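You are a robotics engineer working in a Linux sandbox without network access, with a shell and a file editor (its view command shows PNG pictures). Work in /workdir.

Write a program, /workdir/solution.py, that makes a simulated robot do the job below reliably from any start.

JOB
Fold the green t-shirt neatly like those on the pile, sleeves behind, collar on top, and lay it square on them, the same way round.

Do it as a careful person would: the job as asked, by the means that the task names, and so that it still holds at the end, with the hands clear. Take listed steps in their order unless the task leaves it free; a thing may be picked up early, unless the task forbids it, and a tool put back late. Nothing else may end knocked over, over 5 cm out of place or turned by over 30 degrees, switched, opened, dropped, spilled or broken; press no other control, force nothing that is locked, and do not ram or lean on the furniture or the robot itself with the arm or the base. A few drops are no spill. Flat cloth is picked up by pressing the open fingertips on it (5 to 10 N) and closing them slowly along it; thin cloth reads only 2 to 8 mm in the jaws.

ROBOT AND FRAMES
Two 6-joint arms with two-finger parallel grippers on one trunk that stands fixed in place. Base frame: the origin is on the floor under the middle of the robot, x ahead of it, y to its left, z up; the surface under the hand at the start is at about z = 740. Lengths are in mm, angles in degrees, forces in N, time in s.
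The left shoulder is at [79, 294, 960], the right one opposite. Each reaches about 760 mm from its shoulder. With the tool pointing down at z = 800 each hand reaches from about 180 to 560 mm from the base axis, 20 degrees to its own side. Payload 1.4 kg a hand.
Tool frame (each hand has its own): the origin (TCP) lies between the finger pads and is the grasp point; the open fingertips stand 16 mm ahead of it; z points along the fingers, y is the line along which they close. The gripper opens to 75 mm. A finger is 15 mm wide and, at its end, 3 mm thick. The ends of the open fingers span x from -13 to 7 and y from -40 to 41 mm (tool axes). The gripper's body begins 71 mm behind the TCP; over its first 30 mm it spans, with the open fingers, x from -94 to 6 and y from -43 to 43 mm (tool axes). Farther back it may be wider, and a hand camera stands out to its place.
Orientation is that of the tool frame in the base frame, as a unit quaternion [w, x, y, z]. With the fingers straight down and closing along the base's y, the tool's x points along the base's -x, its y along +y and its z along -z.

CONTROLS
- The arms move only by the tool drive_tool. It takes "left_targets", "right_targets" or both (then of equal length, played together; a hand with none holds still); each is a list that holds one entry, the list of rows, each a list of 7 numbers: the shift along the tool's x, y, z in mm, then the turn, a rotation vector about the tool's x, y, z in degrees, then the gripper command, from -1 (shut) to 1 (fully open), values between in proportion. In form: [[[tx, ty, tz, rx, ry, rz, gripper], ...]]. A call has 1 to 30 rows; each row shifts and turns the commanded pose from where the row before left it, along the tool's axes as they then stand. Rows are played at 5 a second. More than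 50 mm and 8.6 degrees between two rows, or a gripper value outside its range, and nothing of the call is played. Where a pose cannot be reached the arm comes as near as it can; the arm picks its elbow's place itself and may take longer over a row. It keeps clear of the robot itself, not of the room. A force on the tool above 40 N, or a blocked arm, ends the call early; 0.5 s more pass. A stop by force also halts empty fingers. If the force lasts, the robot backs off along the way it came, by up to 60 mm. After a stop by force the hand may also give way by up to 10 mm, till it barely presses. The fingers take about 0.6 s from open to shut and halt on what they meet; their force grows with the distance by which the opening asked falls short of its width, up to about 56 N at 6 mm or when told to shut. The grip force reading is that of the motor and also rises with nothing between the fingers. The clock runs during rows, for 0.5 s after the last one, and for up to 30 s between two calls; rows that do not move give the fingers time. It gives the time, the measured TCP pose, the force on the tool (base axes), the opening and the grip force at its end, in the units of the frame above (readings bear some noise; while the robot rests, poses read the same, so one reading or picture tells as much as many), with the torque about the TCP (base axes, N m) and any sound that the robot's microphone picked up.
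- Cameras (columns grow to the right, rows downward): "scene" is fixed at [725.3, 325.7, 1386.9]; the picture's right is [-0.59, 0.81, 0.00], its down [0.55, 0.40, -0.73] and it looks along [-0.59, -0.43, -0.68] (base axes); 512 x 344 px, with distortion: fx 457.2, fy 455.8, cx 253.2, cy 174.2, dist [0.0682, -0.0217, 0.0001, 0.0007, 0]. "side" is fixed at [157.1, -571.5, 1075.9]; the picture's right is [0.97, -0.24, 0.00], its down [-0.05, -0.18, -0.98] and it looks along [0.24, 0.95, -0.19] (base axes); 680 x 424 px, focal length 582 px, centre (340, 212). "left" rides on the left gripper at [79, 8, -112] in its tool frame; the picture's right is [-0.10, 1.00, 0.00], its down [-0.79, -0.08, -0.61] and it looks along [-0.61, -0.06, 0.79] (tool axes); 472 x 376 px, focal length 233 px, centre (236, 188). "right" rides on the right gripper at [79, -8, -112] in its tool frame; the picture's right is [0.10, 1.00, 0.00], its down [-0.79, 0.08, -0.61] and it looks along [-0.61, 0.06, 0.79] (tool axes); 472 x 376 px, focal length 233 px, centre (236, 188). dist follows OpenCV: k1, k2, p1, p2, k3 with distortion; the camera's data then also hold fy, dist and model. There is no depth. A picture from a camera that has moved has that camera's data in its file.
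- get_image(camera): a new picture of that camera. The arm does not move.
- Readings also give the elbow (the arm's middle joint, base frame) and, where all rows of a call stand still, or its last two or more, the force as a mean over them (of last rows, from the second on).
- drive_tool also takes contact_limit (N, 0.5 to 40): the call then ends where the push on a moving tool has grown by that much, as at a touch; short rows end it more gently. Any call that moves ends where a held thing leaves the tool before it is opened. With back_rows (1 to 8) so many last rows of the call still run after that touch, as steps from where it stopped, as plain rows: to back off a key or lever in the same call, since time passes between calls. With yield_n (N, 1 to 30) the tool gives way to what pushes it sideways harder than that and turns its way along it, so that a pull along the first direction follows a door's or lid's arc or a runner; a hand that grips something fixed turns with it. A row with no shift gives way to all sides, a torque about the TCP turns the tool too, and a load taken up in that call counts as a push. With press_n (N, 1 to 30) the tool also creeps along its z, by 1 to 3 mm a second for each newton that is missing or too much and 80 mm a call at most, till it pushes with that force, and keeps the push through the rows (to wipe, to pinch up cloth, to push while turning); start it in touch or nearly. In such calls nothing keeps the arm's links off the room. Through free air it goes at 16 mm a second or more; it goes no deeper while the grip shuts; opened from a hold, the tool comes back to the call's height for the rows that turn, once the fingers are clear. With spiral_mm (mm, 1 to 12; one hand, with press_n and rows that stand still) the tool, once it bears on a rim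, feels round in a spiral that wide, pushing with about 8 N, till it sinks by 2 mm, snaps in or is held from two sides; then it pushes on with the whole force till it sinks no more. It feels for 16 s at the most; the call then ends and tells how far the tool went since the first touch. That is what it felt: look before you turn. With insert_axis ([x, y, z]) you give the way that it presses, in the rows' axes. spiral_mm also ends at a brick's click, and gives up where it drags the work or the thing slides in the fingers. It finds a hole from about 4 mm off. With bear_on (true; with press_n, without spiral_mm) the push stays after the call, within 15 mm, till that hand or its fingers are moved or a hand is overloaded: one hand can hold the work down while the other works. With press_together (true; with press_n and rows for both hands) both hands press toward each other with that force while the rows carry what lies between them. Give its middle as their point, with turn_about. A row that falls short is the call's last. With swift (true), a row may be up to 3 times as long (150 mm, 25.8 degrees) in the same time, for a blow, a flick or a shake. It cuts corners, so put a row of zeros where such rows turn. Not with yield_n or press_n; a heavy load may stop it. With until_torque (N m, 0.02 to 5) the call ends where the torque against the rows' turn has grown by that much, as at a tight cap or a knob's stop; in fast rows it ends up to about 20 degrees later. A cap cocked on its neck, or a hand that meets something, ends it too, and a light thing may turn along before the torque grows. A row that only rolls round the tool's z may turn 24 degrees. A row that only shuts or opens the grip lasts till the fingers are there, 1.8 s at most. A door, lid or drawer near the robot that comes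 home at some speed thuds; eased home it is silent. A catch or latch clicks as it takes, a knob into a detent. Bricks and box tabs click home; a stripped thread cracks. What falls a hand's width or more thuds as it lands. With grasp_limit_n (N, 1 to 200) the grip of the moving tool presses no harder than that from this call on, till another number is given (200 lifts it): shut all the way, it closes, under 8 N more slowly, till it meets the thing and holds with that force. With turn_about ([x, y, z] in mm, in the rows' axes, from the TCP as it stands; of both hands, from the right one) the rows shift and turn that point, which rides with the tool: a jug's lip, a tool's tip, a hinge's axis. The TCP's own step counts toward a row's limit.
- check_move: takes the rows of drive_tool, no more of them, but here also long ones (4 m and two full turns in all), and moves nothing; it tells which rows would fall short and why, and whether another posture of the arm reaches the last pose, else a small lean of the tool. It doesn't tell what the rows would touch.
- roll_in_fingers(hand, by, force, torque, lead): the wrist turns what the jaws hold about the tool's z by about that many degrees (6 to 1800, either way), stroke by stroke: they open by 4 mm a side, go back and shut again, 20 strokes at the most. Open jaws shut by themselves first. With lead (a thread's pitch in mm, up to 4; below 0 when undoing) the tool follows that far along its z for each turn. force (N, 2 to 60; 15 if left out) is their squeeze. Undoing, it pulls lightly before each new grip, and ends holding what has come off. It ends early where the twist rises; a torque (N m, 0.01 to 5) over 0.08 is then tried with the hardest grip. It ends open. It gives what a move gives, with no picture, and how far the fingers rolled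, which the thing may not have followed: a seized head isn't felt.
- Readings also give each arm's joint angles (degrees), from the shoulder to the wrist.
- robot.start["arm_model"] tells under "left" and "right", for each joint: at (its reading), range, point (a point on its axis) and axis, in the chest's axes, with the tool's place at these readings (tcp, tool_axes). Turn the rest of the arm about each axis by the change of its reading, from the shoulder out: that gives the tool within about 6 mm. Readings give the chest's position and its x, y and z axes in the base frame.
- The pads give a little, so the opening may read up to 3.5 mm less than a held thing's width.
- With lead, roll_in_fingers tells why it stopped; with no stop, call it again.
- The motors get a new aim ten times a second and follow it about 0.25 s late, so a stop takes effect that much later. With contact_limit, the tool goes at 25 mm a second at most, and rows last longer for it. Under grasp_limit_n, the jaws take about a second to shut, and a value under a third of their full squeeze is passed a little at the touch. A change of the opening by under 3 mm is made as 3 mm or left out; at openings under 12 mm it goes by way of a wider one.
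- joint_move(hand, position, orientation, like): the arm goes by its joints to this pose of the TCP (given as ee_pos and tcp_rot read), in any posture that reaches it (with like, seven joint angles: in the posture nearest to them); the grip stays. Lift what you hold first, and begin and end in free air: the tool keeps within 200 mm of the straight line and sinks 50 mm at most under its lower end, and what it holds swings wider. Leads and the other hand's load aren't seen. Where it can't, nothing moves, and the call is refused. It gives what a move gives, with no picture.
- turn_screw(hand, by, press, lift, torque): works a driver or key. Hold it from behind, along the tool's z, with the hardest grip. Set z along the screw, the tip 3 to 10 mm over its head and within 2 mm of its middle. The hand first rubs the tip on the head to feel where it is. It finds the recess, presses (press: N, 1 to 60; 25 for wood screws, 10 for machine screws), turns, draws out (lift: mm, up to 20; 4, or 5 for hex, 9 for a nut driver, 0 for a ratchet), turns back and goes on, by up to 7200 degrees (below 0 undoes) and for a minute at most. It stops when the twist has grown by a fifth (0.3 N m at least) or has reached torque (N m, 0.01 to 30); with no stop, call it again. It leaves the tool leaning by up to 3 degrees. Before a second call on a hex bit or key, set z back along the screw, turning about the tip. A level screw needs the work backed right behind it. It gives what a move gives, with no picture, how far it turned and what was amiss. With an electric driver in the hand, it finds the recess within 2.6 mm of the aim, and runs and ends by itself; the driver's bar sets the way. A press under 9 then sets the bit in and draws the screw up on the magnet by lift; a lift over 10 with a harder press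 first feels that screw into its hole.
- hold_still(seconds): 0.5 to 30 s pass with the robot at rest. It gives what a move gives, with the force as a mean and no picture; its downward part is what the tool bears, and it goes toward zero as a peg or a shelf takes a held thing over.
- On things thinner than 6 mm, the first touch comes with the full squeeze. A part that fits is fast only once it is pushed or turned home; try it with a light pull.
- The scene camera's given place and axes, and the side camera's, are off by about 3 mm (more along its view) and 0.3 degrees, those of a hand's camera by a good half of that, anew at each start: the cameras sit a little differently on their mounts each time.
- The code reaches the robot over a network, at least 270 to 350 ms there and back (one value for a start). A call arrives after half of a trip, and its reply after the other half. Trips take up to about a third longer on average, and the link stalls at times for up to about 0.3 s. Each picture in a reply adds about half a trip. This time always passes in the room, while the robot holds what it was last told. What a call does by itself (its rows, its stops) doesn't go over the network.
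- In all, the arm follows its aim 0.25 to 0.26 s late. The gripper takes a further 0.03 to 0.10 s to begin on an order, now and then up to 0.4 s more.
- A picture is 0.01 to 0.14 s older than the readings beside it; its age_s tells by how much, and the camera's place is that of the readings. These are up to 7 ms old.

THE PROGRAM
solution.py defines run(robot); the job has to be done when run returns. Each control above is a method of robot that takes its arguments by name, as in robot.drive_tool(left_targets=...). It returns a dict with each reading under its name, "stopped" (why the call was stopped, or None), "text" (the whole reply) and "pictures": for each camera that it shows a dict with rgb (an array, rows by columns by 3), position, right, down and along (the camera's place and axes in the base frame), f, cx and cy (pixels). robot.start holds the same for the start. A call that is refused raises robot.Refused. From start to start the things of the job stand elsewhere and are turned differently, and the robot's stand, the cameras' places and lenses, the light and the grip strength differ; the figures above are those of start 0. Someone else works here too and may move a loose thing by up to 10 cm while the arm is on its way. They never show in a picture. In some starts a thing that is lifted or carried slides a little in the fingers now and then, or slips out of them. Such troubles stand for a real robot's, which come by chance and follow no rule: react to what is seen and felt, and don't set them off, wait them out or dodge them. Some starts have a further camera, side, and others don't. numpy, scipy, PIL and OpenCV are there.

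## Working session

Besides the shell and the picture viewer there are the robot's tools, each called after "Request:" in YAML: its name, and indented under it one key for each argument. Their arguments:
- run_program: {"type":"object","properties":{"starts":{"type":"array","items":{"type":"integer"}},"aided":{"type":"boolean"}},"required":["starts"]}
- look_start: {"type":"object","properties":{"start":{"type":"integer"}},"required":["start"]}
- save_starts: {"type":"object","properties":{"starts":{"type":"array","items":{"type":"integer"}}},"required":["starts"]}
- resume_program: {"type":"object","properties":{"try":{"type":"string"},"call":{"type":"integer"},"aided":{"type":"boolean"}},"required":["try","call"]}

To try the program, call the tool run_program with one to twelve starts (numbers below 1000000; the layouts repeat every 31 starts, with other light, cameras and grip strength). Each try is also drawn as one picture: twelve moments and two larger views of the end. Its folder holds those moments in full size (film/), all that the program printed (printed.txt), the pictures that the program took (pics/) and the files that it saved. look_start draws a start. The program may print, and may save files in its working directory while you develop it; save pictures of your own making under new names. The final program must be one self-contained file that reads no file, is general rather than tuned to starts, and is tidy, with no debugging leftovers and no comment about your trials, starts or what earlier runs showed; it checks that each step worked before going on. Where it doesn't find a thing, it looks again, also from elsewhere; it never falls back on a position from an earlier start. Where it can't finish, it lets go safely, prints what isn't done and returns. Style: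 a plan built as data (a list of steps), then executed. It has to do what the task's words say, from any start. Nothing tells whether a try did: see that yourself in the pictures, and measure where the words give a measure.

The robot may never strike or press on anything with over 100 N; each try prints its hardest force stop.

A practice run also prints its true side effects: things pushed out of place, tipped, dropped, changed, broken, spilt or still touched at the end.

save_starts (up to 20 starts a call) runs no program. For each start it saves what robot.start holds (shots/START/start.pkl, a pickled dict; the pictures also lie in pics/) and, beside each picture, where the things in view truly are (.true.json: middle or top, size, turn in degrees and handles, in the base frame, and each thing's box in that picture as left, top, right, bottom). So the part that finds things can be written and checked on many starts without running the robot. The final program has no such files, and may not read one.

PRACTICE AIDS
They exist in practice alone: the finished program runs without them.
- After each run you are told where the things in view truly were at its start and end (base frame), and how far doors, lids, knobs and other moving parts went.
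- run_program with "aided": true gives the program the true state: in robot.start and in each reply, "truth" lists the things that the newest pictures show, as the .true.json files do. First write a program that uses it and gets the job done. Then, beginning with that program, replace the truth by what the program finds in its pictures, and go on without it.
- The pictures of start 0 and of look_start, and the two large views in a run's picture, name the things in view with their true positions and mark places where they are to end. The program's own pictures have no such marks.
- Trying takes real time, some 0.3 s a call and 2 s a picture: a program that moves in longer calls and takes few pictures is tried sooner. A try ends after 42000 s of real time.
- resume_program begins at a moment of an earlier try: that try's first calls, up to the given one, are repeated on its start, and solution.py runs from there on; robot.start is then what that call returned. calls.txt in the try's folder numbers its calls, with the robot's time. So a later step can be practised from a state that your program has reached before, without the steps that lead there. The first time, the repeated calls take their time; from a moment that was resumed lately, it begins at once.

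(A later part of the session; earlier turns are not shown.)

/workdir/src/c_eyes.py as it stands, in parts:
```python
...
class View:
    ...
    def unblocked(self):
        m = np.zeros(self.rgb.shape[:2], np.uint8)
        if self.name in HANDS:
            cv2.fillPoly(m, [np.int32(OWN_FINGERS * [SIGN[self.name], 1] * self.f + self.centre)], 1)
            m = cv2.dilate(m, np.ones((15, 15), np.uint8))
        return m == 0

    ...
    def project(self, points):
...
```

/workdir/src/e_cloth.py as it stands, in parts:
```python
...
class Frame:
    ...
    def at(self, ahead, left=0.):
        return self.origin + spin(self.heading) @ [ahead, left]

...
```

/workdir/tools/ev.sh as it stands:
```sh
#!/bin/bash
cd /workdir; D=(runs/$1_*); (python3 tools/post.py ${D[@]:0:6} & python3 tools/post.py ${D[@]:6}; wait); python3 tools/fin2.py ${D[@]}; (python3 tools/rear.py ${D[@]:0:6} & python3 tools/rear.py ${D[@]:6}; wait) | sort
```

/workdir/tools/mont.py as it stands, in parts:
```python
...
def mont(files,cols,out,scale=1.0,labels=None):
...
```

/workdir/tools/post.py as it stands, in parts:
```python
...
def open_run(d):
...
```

View /workdir/v/b.png

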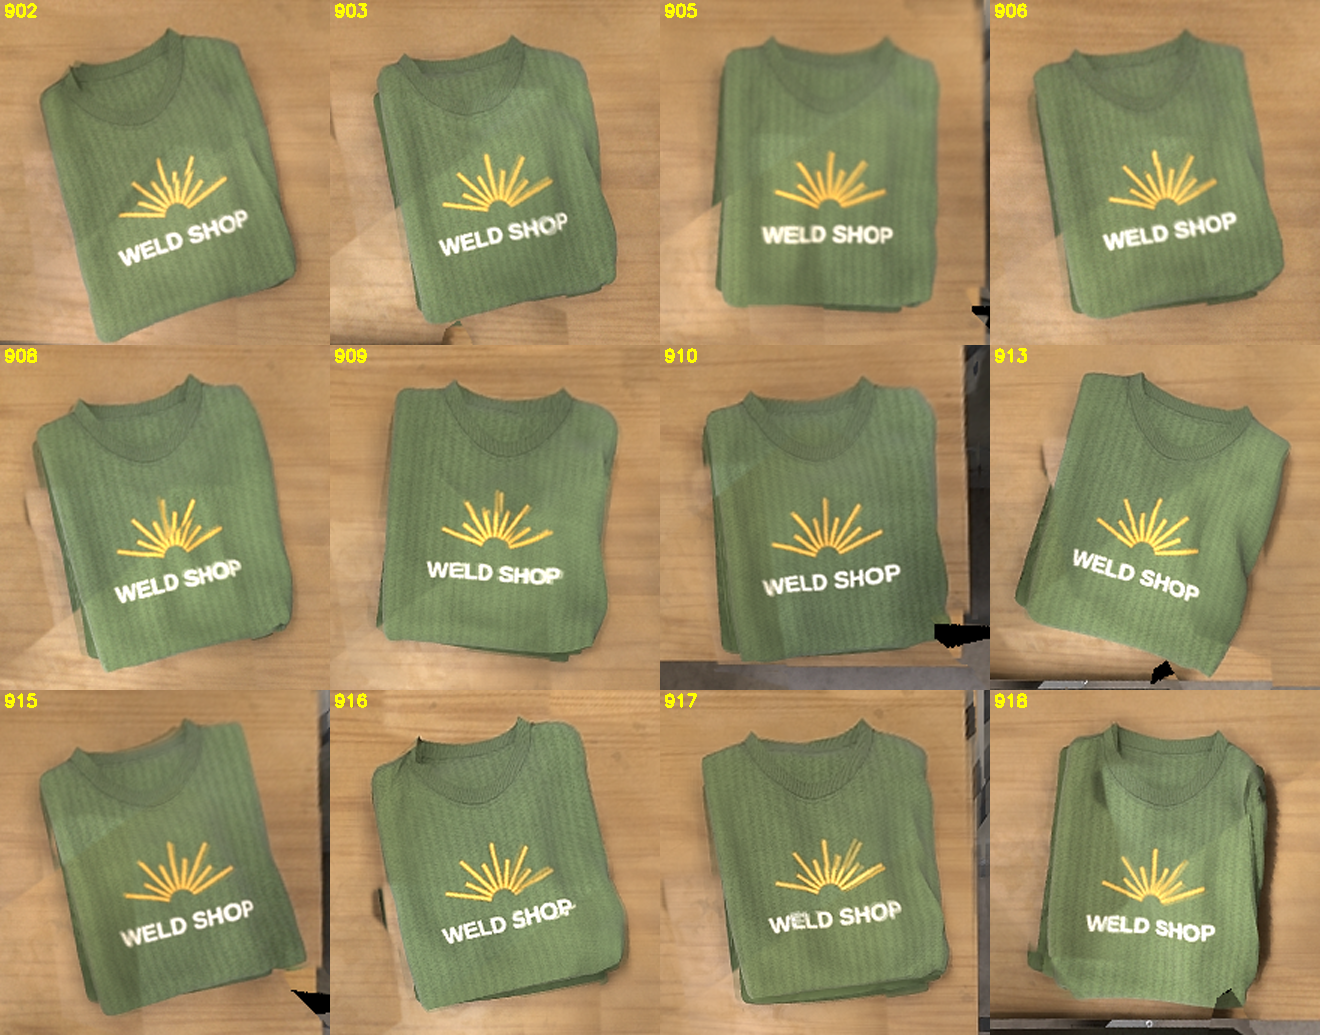

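View /workdir/runs/062_start918/film.png

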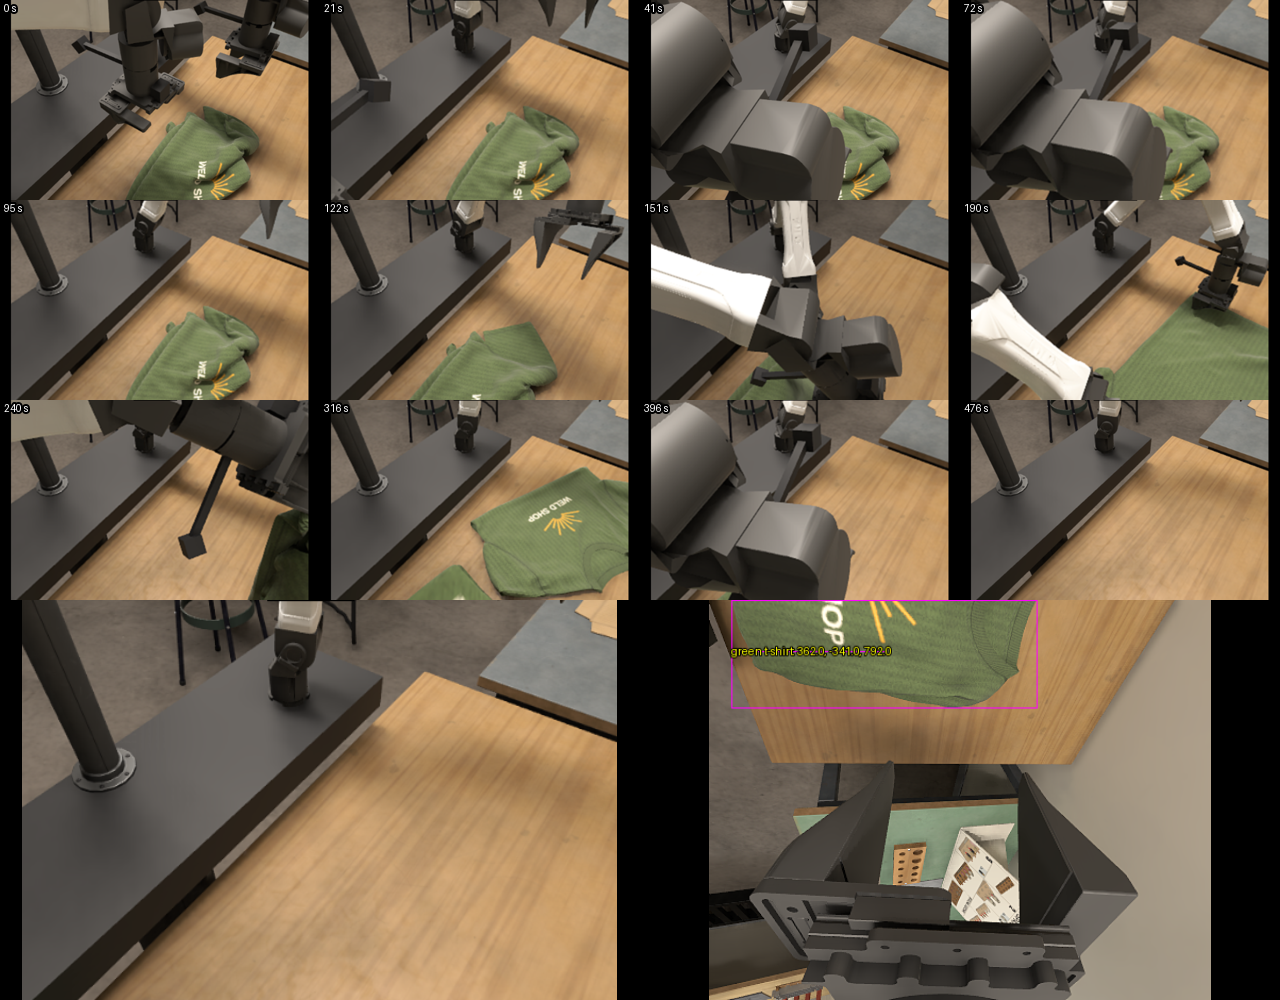

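View /workdir/v/a.png

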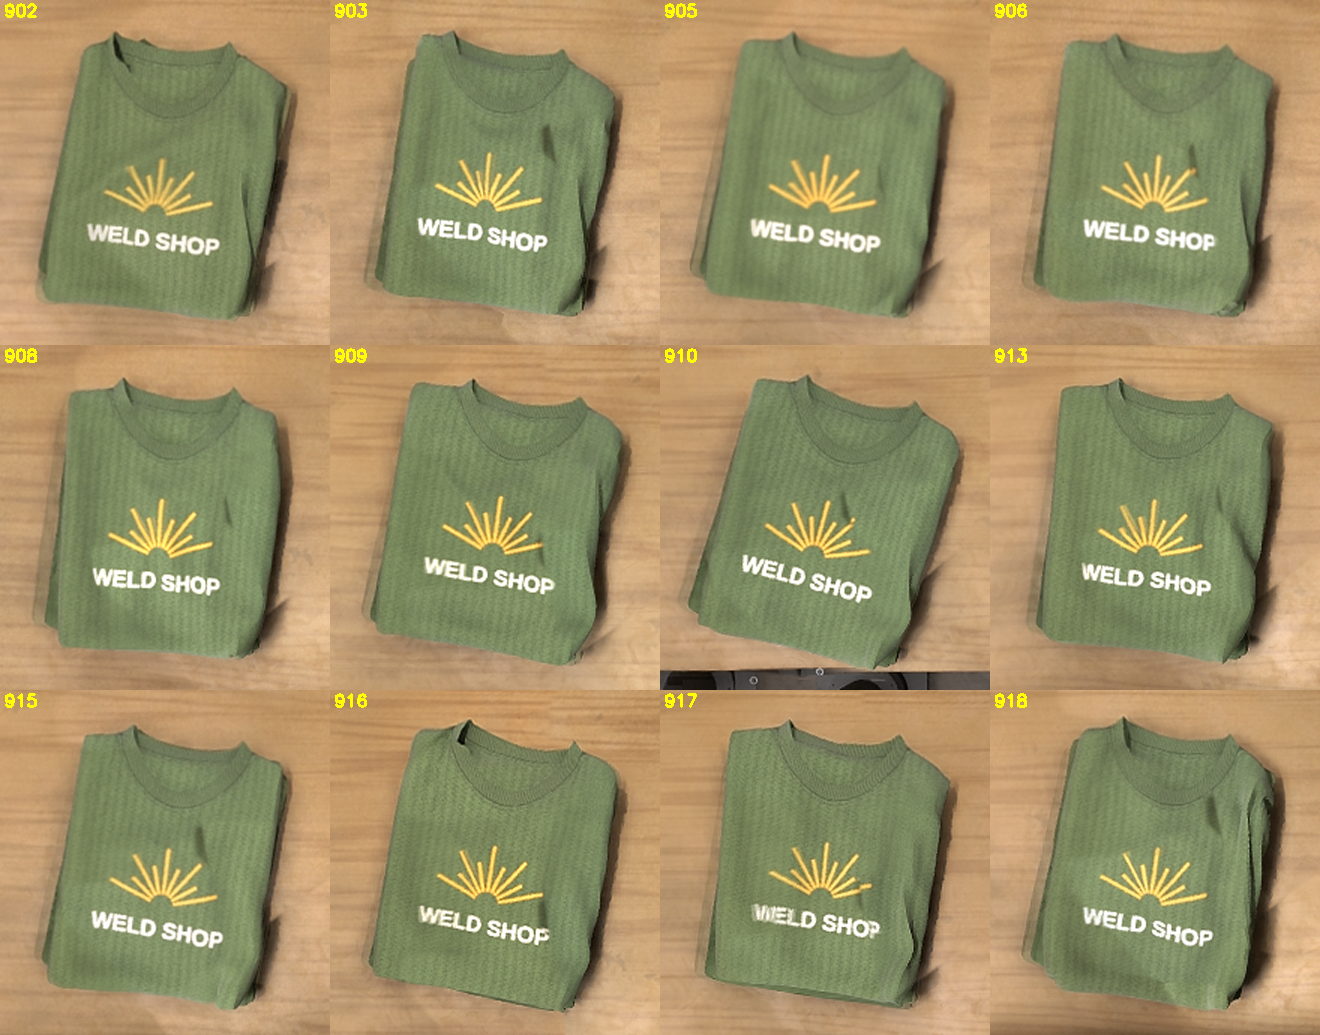

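```bash
cd /workdir; cat runs/062_start918/post.txt; cat runs/062_start902/post.txt; ls runs/062_start918 runs/062_start918/film; cat tools/mont.py; cat tools/fin2.py
```

```text
0 c32 x pile [376, -344] 1 L346 W275 neck4 fill0.97
1 c57 x pile [369, -399] 2 L345 W275 neck-1 fill0.97
2 c81 x pile [365, -472] -0 L346 W275 neck5 fill0.97
3 c104 x pile [365, -472] -1 L345 W275 neck4 fill0.97
4 c135 x pile [533, 80] 83 L626 W398 neck-33 fill0.98
5 c156 x pile [448, 76] -90 L633 W451 neck-4 fill0.97
6 c188 x pile [365, -472] -0 L344 W274 neck3 fill0.97
7 c215 x pile [370, -427] -1 L346 W276 neck6 fill0.97
8 c239 x pile [417, -182] -11 L346 W276 neck2 fill0.97
9 c278 stack pile [414, -185] -10 L362 W280 neck3 fill0.96
10 c309 stack pile [386, -258] -37 L361 W280 neck6 fill0.97
11 c336 stack pile [379, -334] -5 L361 W284 neck3 fill0.96
0 c32 x pile [419, -439] 13 L348 W275 neck6 fill0.97
1 c57 x pile [425, -498] 11 L348 W275 neck5 fill0.97
2 c81 x pile [430, -558] 13 L348 W277 neck4 fill0.97
3 c104 x pile [430, -558] 13 L348 W277 neck5 fill0.97
4 c135 x pile [536, 120] 82 L555 W394 neck-33 fill1.02
5 c156 x pile [442, 119] -88 L573 W434 neck10 fill1.01
6 c188 x pile [430, -558] 13 L348 W277 neck5 fill0.97
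7 c215 x pile [424, -517] 13 L348 W276 neck3 fill0.97
8 c239 x pile [441, -173] -12 L346 W277 neck2 fill0.98
9 c278 stack pile [440, -170] -11 L358 W280 neck15 fill0.97
10 c309 stack pile [410, -275] -27 L355 W283 neck19 fill0.98
11 c336 stack pile [414, -354] 3 L356 W279 neck15 fill0.98
12 c363 stack pile [419, -425] 7 L355 W280 neck16 fill0.98
13 c390 stack pile [421, -444] 14 L357 W280 neck16 fill0.98
runs/062_start918:
calls.txt
film
film.png
pics
post.txt
printed.txt
rear.pkl
rigx.npy
solution.py
top00_x.npz
top00_x.png
top01_x.npz
top01_x.png
top02_x.npz
top02_x.png
top03_x.npz
top03_x.png
top04_x.npz
top04_x.png
top05_x.npz
top05_x.png
top06_x.npz
top06_x.png
top07_x.npz
top07_x.png
top08_x.npz
top08_x.png
top09_stack.npz
top09_stack.png
top10_stack.npz
top10_stack.png
top11_stack.npz
top11_stack.png

runs/062_start918/film:
00_0s.png
01_21s.png
02_41s.png
03_72s.png
04_95s.png
05_122s.png
06_151s.png
07_190s.png
08_240s.png
09_316s.png
10_396s.png
11_476s.png
import sys,cv2,numpy as np
def mont(files,cols,out,scale=1.0,labels=None):
    ims=[cv2.imread(f) if isinstance(f,str) else f for f in files]
    ims=[cv2.resize(i,None,fx=scale,fy=scale,interpolation=cv2.INTER_AREA if scale<1 else cv2.INTER_CUBIC) for i in ims]
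    h=max(i.shape[0] for i in ims);w=max(i.shape[1] for i in ims)
    rows=(len(ims)+cols-1)//cols
    M=np.zeros((rows*h,cols*w,3),np.uint8)
    for k,i in enumerate(ims):
        if i.ndim==2: i=cv2.cvtColor(i,cv2.COLOR_GRAY2BGR)
        i=i.copy()
        l=labels[k] if labels else (files[k].split('/')[-1][:-4] if isinstance(files[k],str) else str(k))
        cv2.putText(i,l,(3,14),0,0.5,(0,0,0),3);cv2.putText(i,l,(3,14),0,0.5,(0,255,255),1)
        M[k//cols*h:k//cols*h+i.shape[0],k%cols*w:k%cols*w+i.shape[1]]=i
    cv2.imwrite(out,M)
if __name__=='__main__':
    mont(sys.argv[4:],int(sys.argv[2]),sys.argv[1],float(sys.argv[3]))
"""after post.py: outline of the bare pile and of the stack in the bare pile's frame; sheets v/a.png (after fold) and v/b.png (end)"""
import sys,re,glob,cv2,numpy as np
from scipy import ndimage as ndi
def rot(a): c,s=np.cos(np.radians(a)),np.sin(np.radians(a)); return np.array([[c,-s],[s,c]])
A=[[],[]];T=[[],[]]
for d in sys.argv[1:]:
    L=re.findall(r'(\d+) c\d+ (\w+) pile \[(\d+), (-?\d+)\] (\S+) L(\d+) W(\d+)',open(d+'/post.txt').read()); k=next((i for i,m in enumerate(L) if m[1]=='stack'),len(L)-1)
    m=L[k-1]; o=np.array([int(m[2]),int(m[3])]); h=float(m[4])
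    for j,m in enumerate((L[k-1],L[k])):
        c=np.load(d+'/top%02d_%s.npz'%(int(m[0]),m[1]))['cloth']
        def ext(a,l,da,dl):
            t=np.arange(100,260.); P=o+np.c_[a+da*t,l+dl*t]@rot(h).T; v=ndi.map_coordinates(c*1.,[(960-P[:,0])/2,(760-P[:,1])/2],order=1); return 100+int(np.argmax(v<.5))
        r=[[ext(a,0,0,s_) for a in(-150,-100,-30,40,110)] for s_ in(1,-1)]+[[ext(0,l,-1,0) for l in(110,0,-110)],[max(ext(0,l,1,0) for l in R) for R in (range(110,135,4),range(40,105,3),range(-105,-40,3),range(-135,-110,4))]]
        A[j].append(sum(r,[]))
    e=(np.array(A[1][-1])-A[0][-1]).tolist(); a,b=L[0],L[-1]
    print(d[-3:],'L',e[:5],'R',e[5:10],'rear',e[10:13],'front',e[13:],'| home',int(b[2])-int(a[2]),int(b[3])-int(a[3]),round(float(b[4])-float(a[4])),'size %sx%s'%b[5:7],'pushes',len(L)-k-1)
    for j,m in enumerate((L[k],L[-1])):
        r,c=int((960-int(m[2]))/2),int((760-int(m[3]))/2); im=np.pad(cv2.imread(d+'/top%02d_%s.png'%(int(m[0]),m[1])),((0,20),(0,60),(0,0)))[r-115:r+115,c-110:c+110]
        im=cv2.resize(im,None,fx=1.5,fy=1.5,interpolation=cv2.INTER_CUBIC); cv2.putText(im,d[-3:],(4,16),0,.55,(0,255,255),2); T[j].append(im)
print('bare',np.round(np.mean(A[0],0)).astype(int).tolist()); D=np.array(A[1])-A[0]; print('mean',D.mean(0).round().astype(int).tolist()); print('sd  ',D.std(0).round().astype(int).tolist())
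for j,n in enumerate('ab'):
    t=T[j]+[0*T[j][0]]*(-len(T[j])%4); cv2.imwrite('/workdir/v/%s.png'%n,np.vstack([np.hstack(t[i:i+4]) for i in range(0,len(t),4)]))
```

```bash
cd /workdir; cat > /tmp/raw.py <<'E'
import sys; sys.path.insert(0,'/workdir/tools'); from post import *; from mont import mont
d=sys.argv[1]; rig,S=open_run(d); ims=[];lab=[]
for n in map(int,sys.argv[2:]):
    V=S[n][1](); o=G['find_pile'](G['TopView'](V,rig.table,790).cloth)
    sc=[]
    for i,v in enumerate(V):
        pts=np.array([[*o.at(a,l),790] for a in range(-170,171,34) for l in range(-140,141,28)]); uv=v.project(pts); u=v.unblocked()
        ok=[0<=x<472 and 0<=y<376 and u[int(y),int(x)] for x,y in uv]; sc.append(np.mean(ok))
    for i in np.argsort(sc)[::-1][:3]: ims.append(V[i].rgb[...,::-1].copy()); lab.append('%d.%d'%(n,i))
mont(ims,3,'v/c.png',1.25,lab)
E
python3 /tmp/raw.py runs/062_start918 9 11
```

```text
(no output)
```

View /workdir/v/c.png

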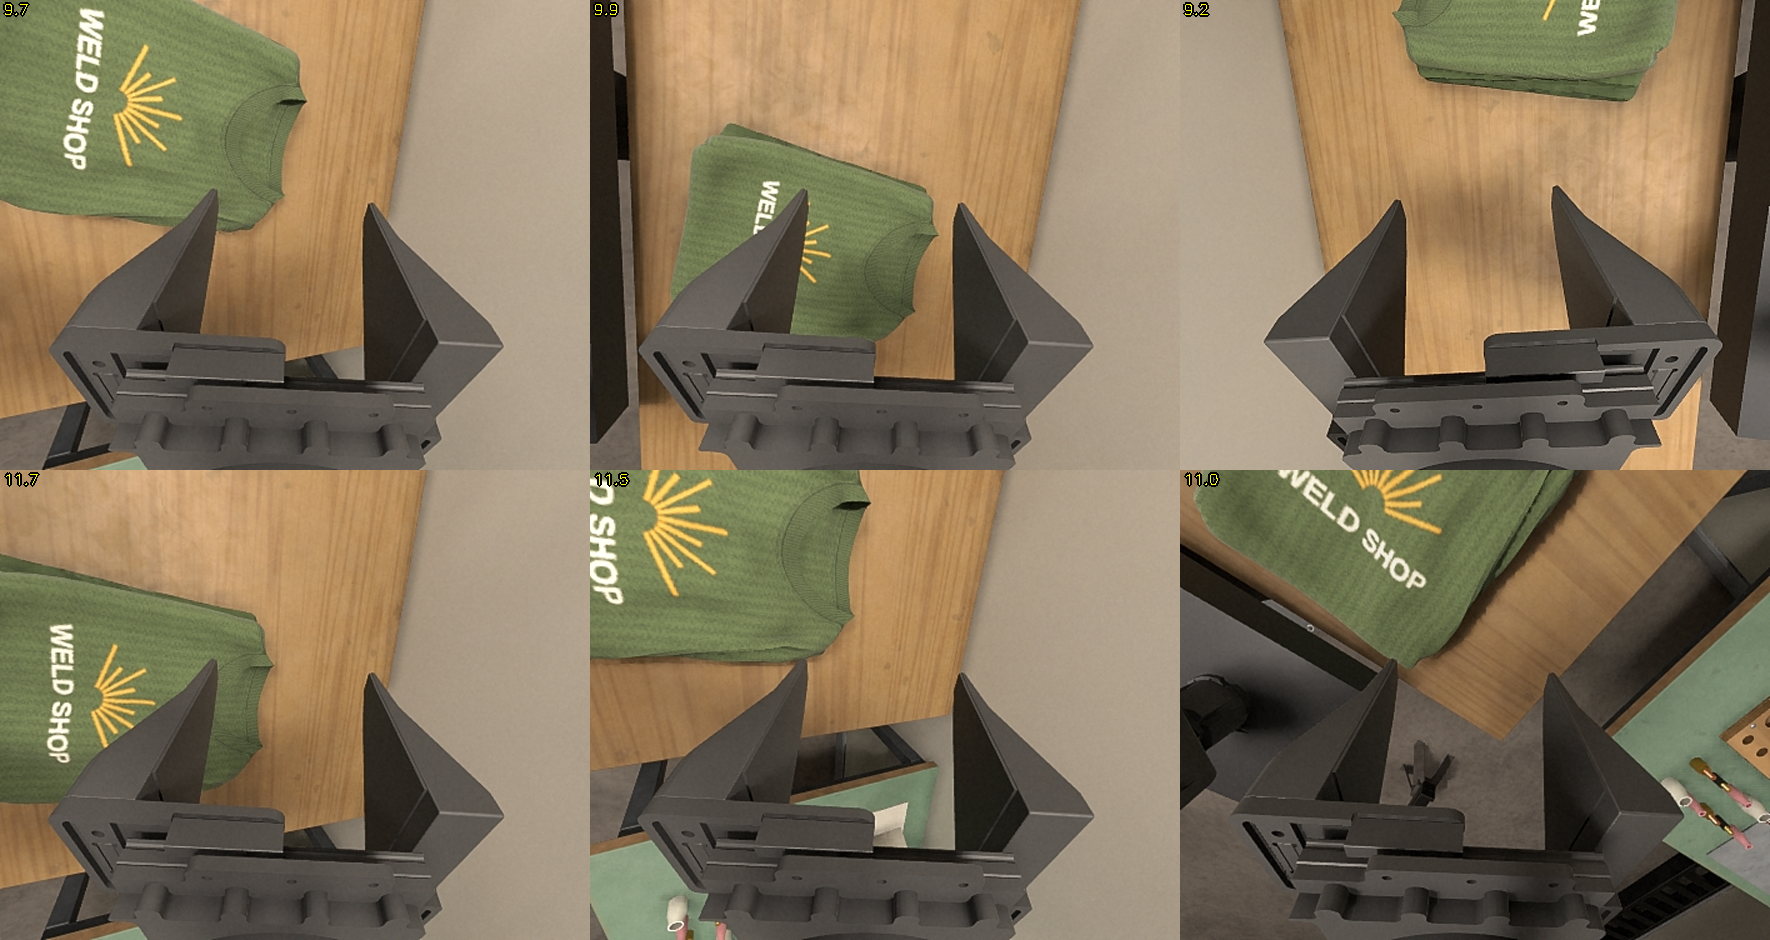

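```bash
cd /workdir; cmp solution.py old/final062.py
```

```text
(no output)
```

Request:
run_program:
  starts: [899,904,911,914,920,921,922,923,924,925,926,929]

```text
start 899: the program ran to its end; ended at 453 s after 327 calls; force stops 0; side effects: none; picture: runs/063_start899/film.png
truly, at the start (base frame, mm): green t-shirt middle [424.0, 78.0, 761.0], its own corners (two of the hem, then the upper outer ends) [[334.0, 193.0, 741.0], [448.0, 83.0, 745.0], [302.0, 122.0, 744.0], [417.0, 260.0, 741.0]], the middle of its top edge [537.0, 116.0, 741.0], 24% lying open
truly, at the end (base frame, mm): green t-shirt middle [490.0, -426.0, 791.0], its own corners (two of the hem, then the upper outer ends) [[634.0, -359.0, 789.0], [617.0, -452.0, 781.0], [524.0, -380.0, 788.0], [545.0, -453.0, 780.0]], the middle of its top edge [671.0, -412.0, 781.0], 29% lying open; folded green t-shirt middle [512.0, -425.0, 769.0], turned -85.0 degrees; folded green t-shirt middle [516.0, -418.0, 749.0], turned -88.0 degrees
The shirt is folded and lies on the pile.

start 904: the program ran to its end; ended at 454 s after 326 calls; force stops 0; side effects: none; picture: runs/063_start904/film.png
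truly, at the start (base frame, mm): green t-shirt middle [442.0, 91.0, 761.0], its own corners (two of the hem, then the upper outer ends) [[342.0, 197.0, 741.0], [465.0, 98.0, 745.0], [316.0, 123.0, 744.0], [418.0, 271.0, 741.0]], the middle of its top edge [550.0, 139.0, 741.0], 24% lying open; folded green t-shirt middle [495.0, -450.0, 769.0], turned -101.0 degrees; folded green t-shirt middle [499.0, -446.0, 749.0], turned -103.0 degrees
truly, at the end (base frame, mm): green t-shirt middle [470.0, -440.0, 791.0], its own corners (two of the hem, then the upper outer ends) [[606.0, -437.0, 781.0], [566.0, -570.0, 785.0], [512.0, -417.0, 795.0], [523.0, -490.0, 780.0]], the middle of its top edge [647.0, -467.0, 781.0], 28% lying open; folded green t-shirt middle [491.0, -434.0, 769.0], turned -97.0 degrees; folded green t-shirt middle [495.0, -436.0, 749.0], turned -100.0 degrees
The shirt is folded and lies on the pile.

start 911: the program ran to its end; ended at 528 s after 373 calls; force stops 0; side effects: none; picture: runs/063_start911/film.png
truly, at the start (base frame, mm): green t-shirt middle [407.0, 17.0, 761.0], its own corners (two of the hem, then the upper outer ends) [[277.0, 84.0, 741.0], [426.0, 32.0, 745.0], [278.0, 6.0, 744.0], [324.0, 179.0, 741.0]], the middle of its top edge [494.0, 99.0, 741.0], 24% lying open; folded green t-shirt middle [495.0, -427.0, 769.0], turned -107.0 degrees; folded green t-shirt middle [498.0, -416.0, 749.0], turned -109.0 degrees
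truly, at the end (base frame, mm): green t-shirt middle [459.0, -417.0, 792.0], its own corners (two of the hem, then the upper outer ends) [[590.0, -469.0, 782.0], [548.0, -537.0, 781.0], [515.0, -430.0, 790.0], [486.0, -459.0, 780.0]], the middle of its top edge [643.0, -462.0, 782.0], 28% lying open; folded green t-shirt middle [473.0, -419.0, 769.0], turned -108.0 degrees; folded green t-shirt middle [476.0, -407.0, 749.0], turned -111.0 degrees
The shirt is folded and lies on the pile.

start 914: the program ran to its end; ended at 438 s after 328 calls; force stops 0; side effects: none; picture: runs/063_start914/film.png
truly, at the start (base frame, mm): green t-shirt middle [364.0, 48.0, 761.0], its own corners (two of the hem, then the upper outer ends) [[223.0, 83.0, 741.0], [380.0, 66.0, 745.0], [241.0, 7.0, 744.0], [247.0, 186.0, 741.0]], the middle of its top edge [430.0, 147.0, 741.0], 24% lying open; folded green t-shirt middle [477.0, -406.0, 769.0], turned -78.0 degrees; folded green t-shirt middle [479.0, -395.0, 749.0], turned -81.0 degrees
truly, at the end (base frame, mm): green t-shirt middle [477.0, -412.0, 790.0], its own corners (two of the hem, then the upper outer ends) [[617.0, -378.0, 782.0], [644.0, -449.0, 781.0], [499.0, -341.0, 789.0], [536.0, -453.0, 780.0]], the middle of its top edge [653.0, -403.0, 782.0], 28% lying open; folded green t-shirt middle [494.0, -403.0, 769.0], turned -81.0 degrees; folded green t-shirt middle [495.0, -390.0, 749.0], turned -83.0 degrees
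The shirt is folded and lies on the pile.

start 920: the program ran to its end; ended at 495 s after 374 calls; force stops 0; side effects: none; picture: runs/063_start920/film.png
truly, at the start (base frame, mm): green t-shirt middle [429.0, -30.0, 761.0], its own corners (two of the hem, then the upper outer ends) [[302.0, 41.0, 741.0], [449.0, -16.0, 745.0], [300.0, -37.0, 744.0], [351.0, 134.0, 741.0]], the middle of its top edge [518.0, 49.0, 741.0], 24% lying open; folded green t-shirt middle [473.0, -454.0, 769.0], turned -94.0 degrees; folded green t-shirt middle [478.0, -455.0, 749.0], turned -96.0 degrees
truly, at the end (base frame, mm): green t-shirt middle [428.0, -456.0, 792.0], its own corners (two of the hem, then the upper outer ends) [[568.0, -436.0, 788.0], [533.0, -549.0, 786.0], [483.0, -411.0, 791.0], [472.0, -511.0, 782.0]], the middle of its top edge [618.0, -458.0, 781.0], 29% lying open; folded green t-shirt middle [446.0, -451.0, 769.0], turned -92.0 degrees; folded green t-shirt middle [451.0, -449.0, 749.0], turned -94.0 degrees
The shirt is folded and lies on the pile.

start 921: the program ran to its end; ended at 541 s after 404 calls; force stops 0; side effects: none; picture: runs/063_start921/film.png
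truly, at the start (base frame, mm): green t-shirt middle [380.0, -19.0, 761.0], its own corners (two of the hem, then the upper outer ends) [[298.0, 101.0, 741.0], [404.0, -16.0, 745.0], [261.0, 32.0, 744.0], [384.0, 162.0, 741.0]], the middle of its top edge [495.0, 11.0, 741.0], 24% lying open; folded green t-shirt middle [431.0, -467.0, 769.0], turned -100.0 degrees; folded green t-shirt middle [435.0, -464.0, 749.0], turned -102.0 degrees
truly, at the end (base frame, mm): green t-shirt middle [410.0, -465.0, 791.0], its own corners (two of the hem, then the upper outer ends) [[558.0, -459.0, 781.0], [524.0, -515.0, 781.0], [497.0, -487.0, 791.0], [456.0, -496.0, 781.0]], the middle of its top edge [585.0, -492.0, 781.0], 29% lying open; folded green t-shirt middle [423.0, -464.0, 769.0], turned -101.0 degrees; folded green t-shirt middle [427.0, -460.0, 749.0], turned -103.0 degrees
The shirt is folded and lies on the pile.

start 922: the program ran to its end; ended at 516 s after 375 calls; force stops 0; side effects: none; picture: runs/063_start922/film.png
truly, at the start (base frame, mm): green t-shirt middle [493.0, 41.0, 761.0], its own corners (two of the hem, then the upper outer ends) [[364.0, 110.0, 741.0], [513.0, 56.0, 745.0], [364.0, 31.0, 744.0], [412.0, 204.0, 741.0]], the middle of its top edge [581.0, 122.0, 741.0], 24% lying open; folded green t-shirt middle [549.0, -432.0, 769.0], turned -80.0 degrees; folded green t-shirt middle [551.0, -419.0, 749.0], turned -82.0 degrees
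truly, at the end (base frame, mm): green t-shirt middle [521.0, -441.0, 792.0], its own corners (two of the hem, then the upper outer ends) [[657.0, -391.0, 781.0], [636.0, -477.0, 791.0], [551.0, -383.0, 788.0], [568.0, -474.0, 780.0]], the middle of its top edge [698.0, -408.0, 781.0], 28% lying open; folded green t-shirt middle [541.0, -434.0, 769.0], turned -78.0 degrees; folded green t-shirt middle [542.0, -423.0, 749.0], turned -80.0 degrees
The shirt is folded and lies on the pile.

start 923: the program ran to its end; ended at 420 s after 299 calls; force stops 0; side effects: none; picture: runs/063_start923/film.png
truly, at the start (base frame, mm): green t-shirt middle [347.0, 154.0, 761.0], its own corners (two of the hem, then the upper outer ends) [[214.0, 213.0, 741.0], [365.0, 170.0, 745.0], [219.0, 135.0, 744.0], [255.0, 311.0, 741.0]], the middle of its top edge [429.0, 240.0, 741.0], 24% lying open
truly, at the end (base frame, mm): green t-shirt middle [410.0, -381.0, 792.0], its own corners (two of the hem, then the upper outer ends) [[557.0, -403.0, 781.0], [497.0, -514.0, 798.0], [453.0, -390.0, 795.0], [453.0, -428.0, 780.0]], the middle of its top edge [580.0, -415.0, 781.0], 27% lying open; folded green t-shirt middle [428.0, -381.0, 769.0], turned -102.0 degrees; folded green t-shirt middle [432.0, -377.0, 749.0], turned -105.0 degrees
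The shirt is folded and lies on the pile.

start 924: the program ran to its end; ended at 442 s after 327 calls; force stops 0; side effects: none; picture: runs/063_start924/film.png
truly, at the start (base frame, mm): green t-shirt middle [492.0, 54.0, 761.0], its own corners (two of the hem, then the upper outer ends) [[377.0, 144.0, 741.0], [514.0, 65.0, 745.0], [363.0, 67.0, 744.0], [441.0, 228.0, 741.0]], the middle of its top edge [593.0, 118.0, 741.0], 24% lying open; folded green t-shirt middle [461.0, -455.0, 769.0], turned -83.0 degrees; folded green t-shirt middle [464.0, -444.0, 749.0], turned -86.0 degrees
truly, at the end (base frame, mm): green t-shirt middle [423.0, -465.0, 792.0], its own corners (two of the hem, then the upper outer ends) [[554.0, -458.0, 787.0], [557.0, -537.0, 794.0], [464.0, -409.0, 788.0], [470.0, -477.0, 784.0]], the middle of its top edge [594.0, -426.0, 781.0], 27% lying open; folded green t-shirt middle [447.0, -458.0, 769.0], turned -81.0 degrees; folded green t-shirt middle [448.0, -445.0, 749.0], turned -83.0 degrees
The shirt is folded and lies on the pile.

start 925: the program ran to its end; ended at 504 s after 381 calls; force stops 0; side effects: none; picture: runs/063_start925/film.png
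truly, at the start (base frame, mm): green t-shirt middle [483.0, -79.0, 761.0], its own corners (two of the hem, then the upper outer ends) [[385.0, 29.0, 741.0], [506.0, -73.0, 745.0], [358.0, -44.0, 744.0], [463.0, 101.0, 741.0]], the middle of its top edge [593.0, -34.0, 741.0], 24% lying open; folded green t-shirt middle [469.0, -631.0, 769.0], turned -90.0 degrees; folded green t-shirt middle [474.0, -628.0, 749.0], turned -92.0 degrees
truly, at the end (base frame, mm): green t-shirt middle [442.0, -627.0, 792.0], its own corners (two of the hem, then the upper outer ends) [[589.0, -610.0, 783.0], [572.0, -666.0, 791.0], [491.0, -597.0, 789.0], [490.0, -656.0, 780.0]], the middle of its top edge [628.0, -616.0, 781.0], 29% lying open; folded green t-shirt middle [460.0, -627.0, 769.0], turned -90.0 degrees; folded green t-shirt middle [465.0, -627.0, 749.0], turned -93.0 degrees
The shirt is folded and lies on the pile.

start 926: the program ran to its end; ended at 464 s after 326 calls; force stops 0; side effects: none; picture: runs/063_start926/film.png
truly, at the start (base frame, mm): green t-shirt middle [459.0, 71.0, 761.0], its own corners (two of the hem, then the upper outer ends) [[354.0, 173.0, 741.0], [481.0, 79.0, 745.0], [332.0, 97.0, 744.0], [426.0, 249.0, 741.0]], the middle of its top edge [565.0, 124.0, 741.0], 24% lying open
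truly, at the end (base frame, mm): green t-shirt middle [493.0, -460.0, 792.0], its own corners (two of the hem, then the upper outer ends) [[651.0, -466.0, 781.0], [598.0, -546.0, 781.0], [540.0, -435.0, 792.0], [545.0, -497.0, 780.0]], the middle of its top edge [667.0, -498.0, 781.0], 28% lying open; folded green t-shirt middle [505.0, -458.0, 769.0], turned -101.0 degrees; folded green t-shirt middle [509.0, -453.0, 749.0], turned -104.0 degrees
The shirt is folded and lies on the pile.

start 929: the program ran to its end; ended at 471 s after 355 calls; force stops 0; side effects: none; picture: runs/063_start929/film.png
truly, at the start (base frame, mm): green t-shirt middle [497.0, -3.0, 761.0], its own corners (two of the hem, then the upper outer ends) [[398.0, 104.0, 741.0], [520.0, 4.0, 745.0], [371.0, 31.0, 744.0], [475.0, 177.0, 741.0]], the middle of its top edge [606.0, 43.0, 741.0], 24% lying open
truly, at the end (base frame, mm): green t-shirt middle [452.0, -552.0, 791.0], its own corners (two of the hem, then the upper outer ends) [[586.0, -547.0, 783.0], [566.0, -625.0, 791.0], [499.0, -500.0, 789.0], [486.0, -584.0, 780.0]], the middle of its top edge [635.0, -548.0, 781.0], 28% lying open; folded green t-shirt middle [472.0, -545.0, 769.0], turned -91.0 degrees; folded green t-shirt middle [476.0, -542.0, 749.0], turned -93.0 degrees
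The shirt is folded and lies on the pile.
```

```bash
cd /workdir; tools/ev.sh 063
```

```text
899 L [0, -2, 2, 6, 6] R [2, 6, 4, 4, 0] rear [12, 6, 6] front [11, 2, 5, 4] | home 6 8 0 size 351x282 pushes 3
904 L [-1, 0, -2, -1, 2] R [8, 18, 10, 16, 14] rear [16, 0, -5] front [6, 4, 1, 6] | home -2 6 4 size 352x296 pushes 3
911 L [0, -2, 0, 0, -1] R [2, 10, 0, 0, 0] rear [1, -4, -4] front [22, 19, 13, 8] | home -11 4 -1 size 356x280 pushes 3
914 L [0, 0, 0, 0, 0] R [6, 14, 10, 10, 6] rear [11, 2, 4] front [8, 4, 2, 14] | home 21 -1 -1 size 355x288 pushes 3
920 L [0, -1, -2, -1, 0] R [4, 12, 12, 10, 4] rear [2, 3, 0] front [18, 11, 15, 17] | home -17 -3 1 size 358x288 pushes 3
921 L [0, -2, 0, 6, 6] R [4, 6, 4, 5, 2] rear [9, 2, 4] front [19, 15, 8, 9] | home -4 0 0 size 354x285 pushes 4
922 L [0, -1, 2, -2, 0] R [-2, 1, 7, 8, 4] rear [2, -2, -2] front [10, 5, 4, 6] | home -3 -4 2 size 350x282 pushes 3
923 L [0, 0, 1, 0, -2] R [4, 0, 0, 6, 12] rear [8, 0, 0] front [10, 2, -3, 0] | home -14 17 3 size 345x281 pushes 2
924 L [-2, -2, -1, -2, -2] R [8, 6, -1, 0, 2] rear [23, 8, -2] front [4, -5, -2, 2] | home -16 -6 3 size 346x279 pushes 3
925 L [-1, 40, 0, -2, -2] R [0, 4, 2, 2, 0] rear [8, 8, 7] front [18, 17, 12, 5] | home 0 2 0 size 368x287 pushes 5
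926 L [-2, -2, 4, 2, 0] R [0, 6, 10, 8, 11] rear [0, -3, -4] front [20, 11, 8, 11] | home -7 -5 1 size 355x286 pushes 3
929 L [0, 0, 0, -1, -2] R [8, 16, 8, 8, 7] rear [8, 0, -5] front [10, 5, 9, 11] | home 2 -3 4 size 353x290 pushes 4
bare [140, 137, 137, 138, 139, 142, 141, 140, 140, 138, 172, 174, 174, 150, 171, 175, 156]
mean [0, 2, 0, 0, 0, 4, 8, 6, 6, 5, 8, 2, 0, 13, 8, 6, 8]
sd   [1, 11, 2, 3, 3, 3, 6, 4, 4, 5, 6, 4, 4, 6, 7, 6, 5]
063 899 P [475,-208,-5] back [97,94,84] n -14 fr [233,241] OVER [12,6,6] [10,2,4,4] [2,0] text [-88,-1,1]
063 904 P [482,-200,-9] back [86,89,88] n -10 fr [241,235] OVER [16,2,-4] [6,4,1,7] [8,14] text [-84,-16,0]
063 911 P [487,-200,-10] back [97,95,88] n 6 fr [242,250] OVER [0,-2,-4] [23,18,14,8] [8,-2] text [-75,0,3]
063 914 P [441,-220,-3] back [86,92,89] n -12 fr [241,236] OVER [8,0,6] [10,5,1,14] [12,4] text [-87,-15,-1]
063 920 P [460,-200,-7] back [107,103,96] n -4 fr [234,234] OVER [0,2,0] [18,13,14,19] [6,4] text [-72,-7,1]
063 921 P [446,-186,-11] back [99,96,87] n -22 fr [228,238] OVER [9,2,4] [18,15,8,10] [4,1] text [999,999,999]
063 922 P [509,-198,-10] back [90,90,85] n -12 fr [242,248] OVER [2,-3,-4] [10,5,6,6] [-2,4] text [-80,-3,1]
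063 923 P [454,-191,-9] back [87,89,84] n -20 fr [239,240] OVER [12,-2,-1] [12,2,-1,1] [0,11] text [-89,8,-1]
063 924 P [440,-187,-6] back [93,94,91] n 4 fr [239,244] OVER [20,6,0] [4,-6,0,1] [4,2] text [-91,0,3]
063 925 P [471,-221,-13] back [109,102,87] n -22 fr [229,238] OVER [8,6,6] [21,17,13,5] [4,0] text [-84,7,1]
063 926 P [486,-204,-10] back [88,91,87] n -6 fr [241,244] OVER [-2,-4,-2] [20,10,9,12] [4,10] text [-77,-1,-1]
063 929 P [486,-199,-9] back [95,92,86] n -16 fr [226,244] OVER [9,0,-4] [11,3,9,12] [13,5] text [-78,-8,2]
```

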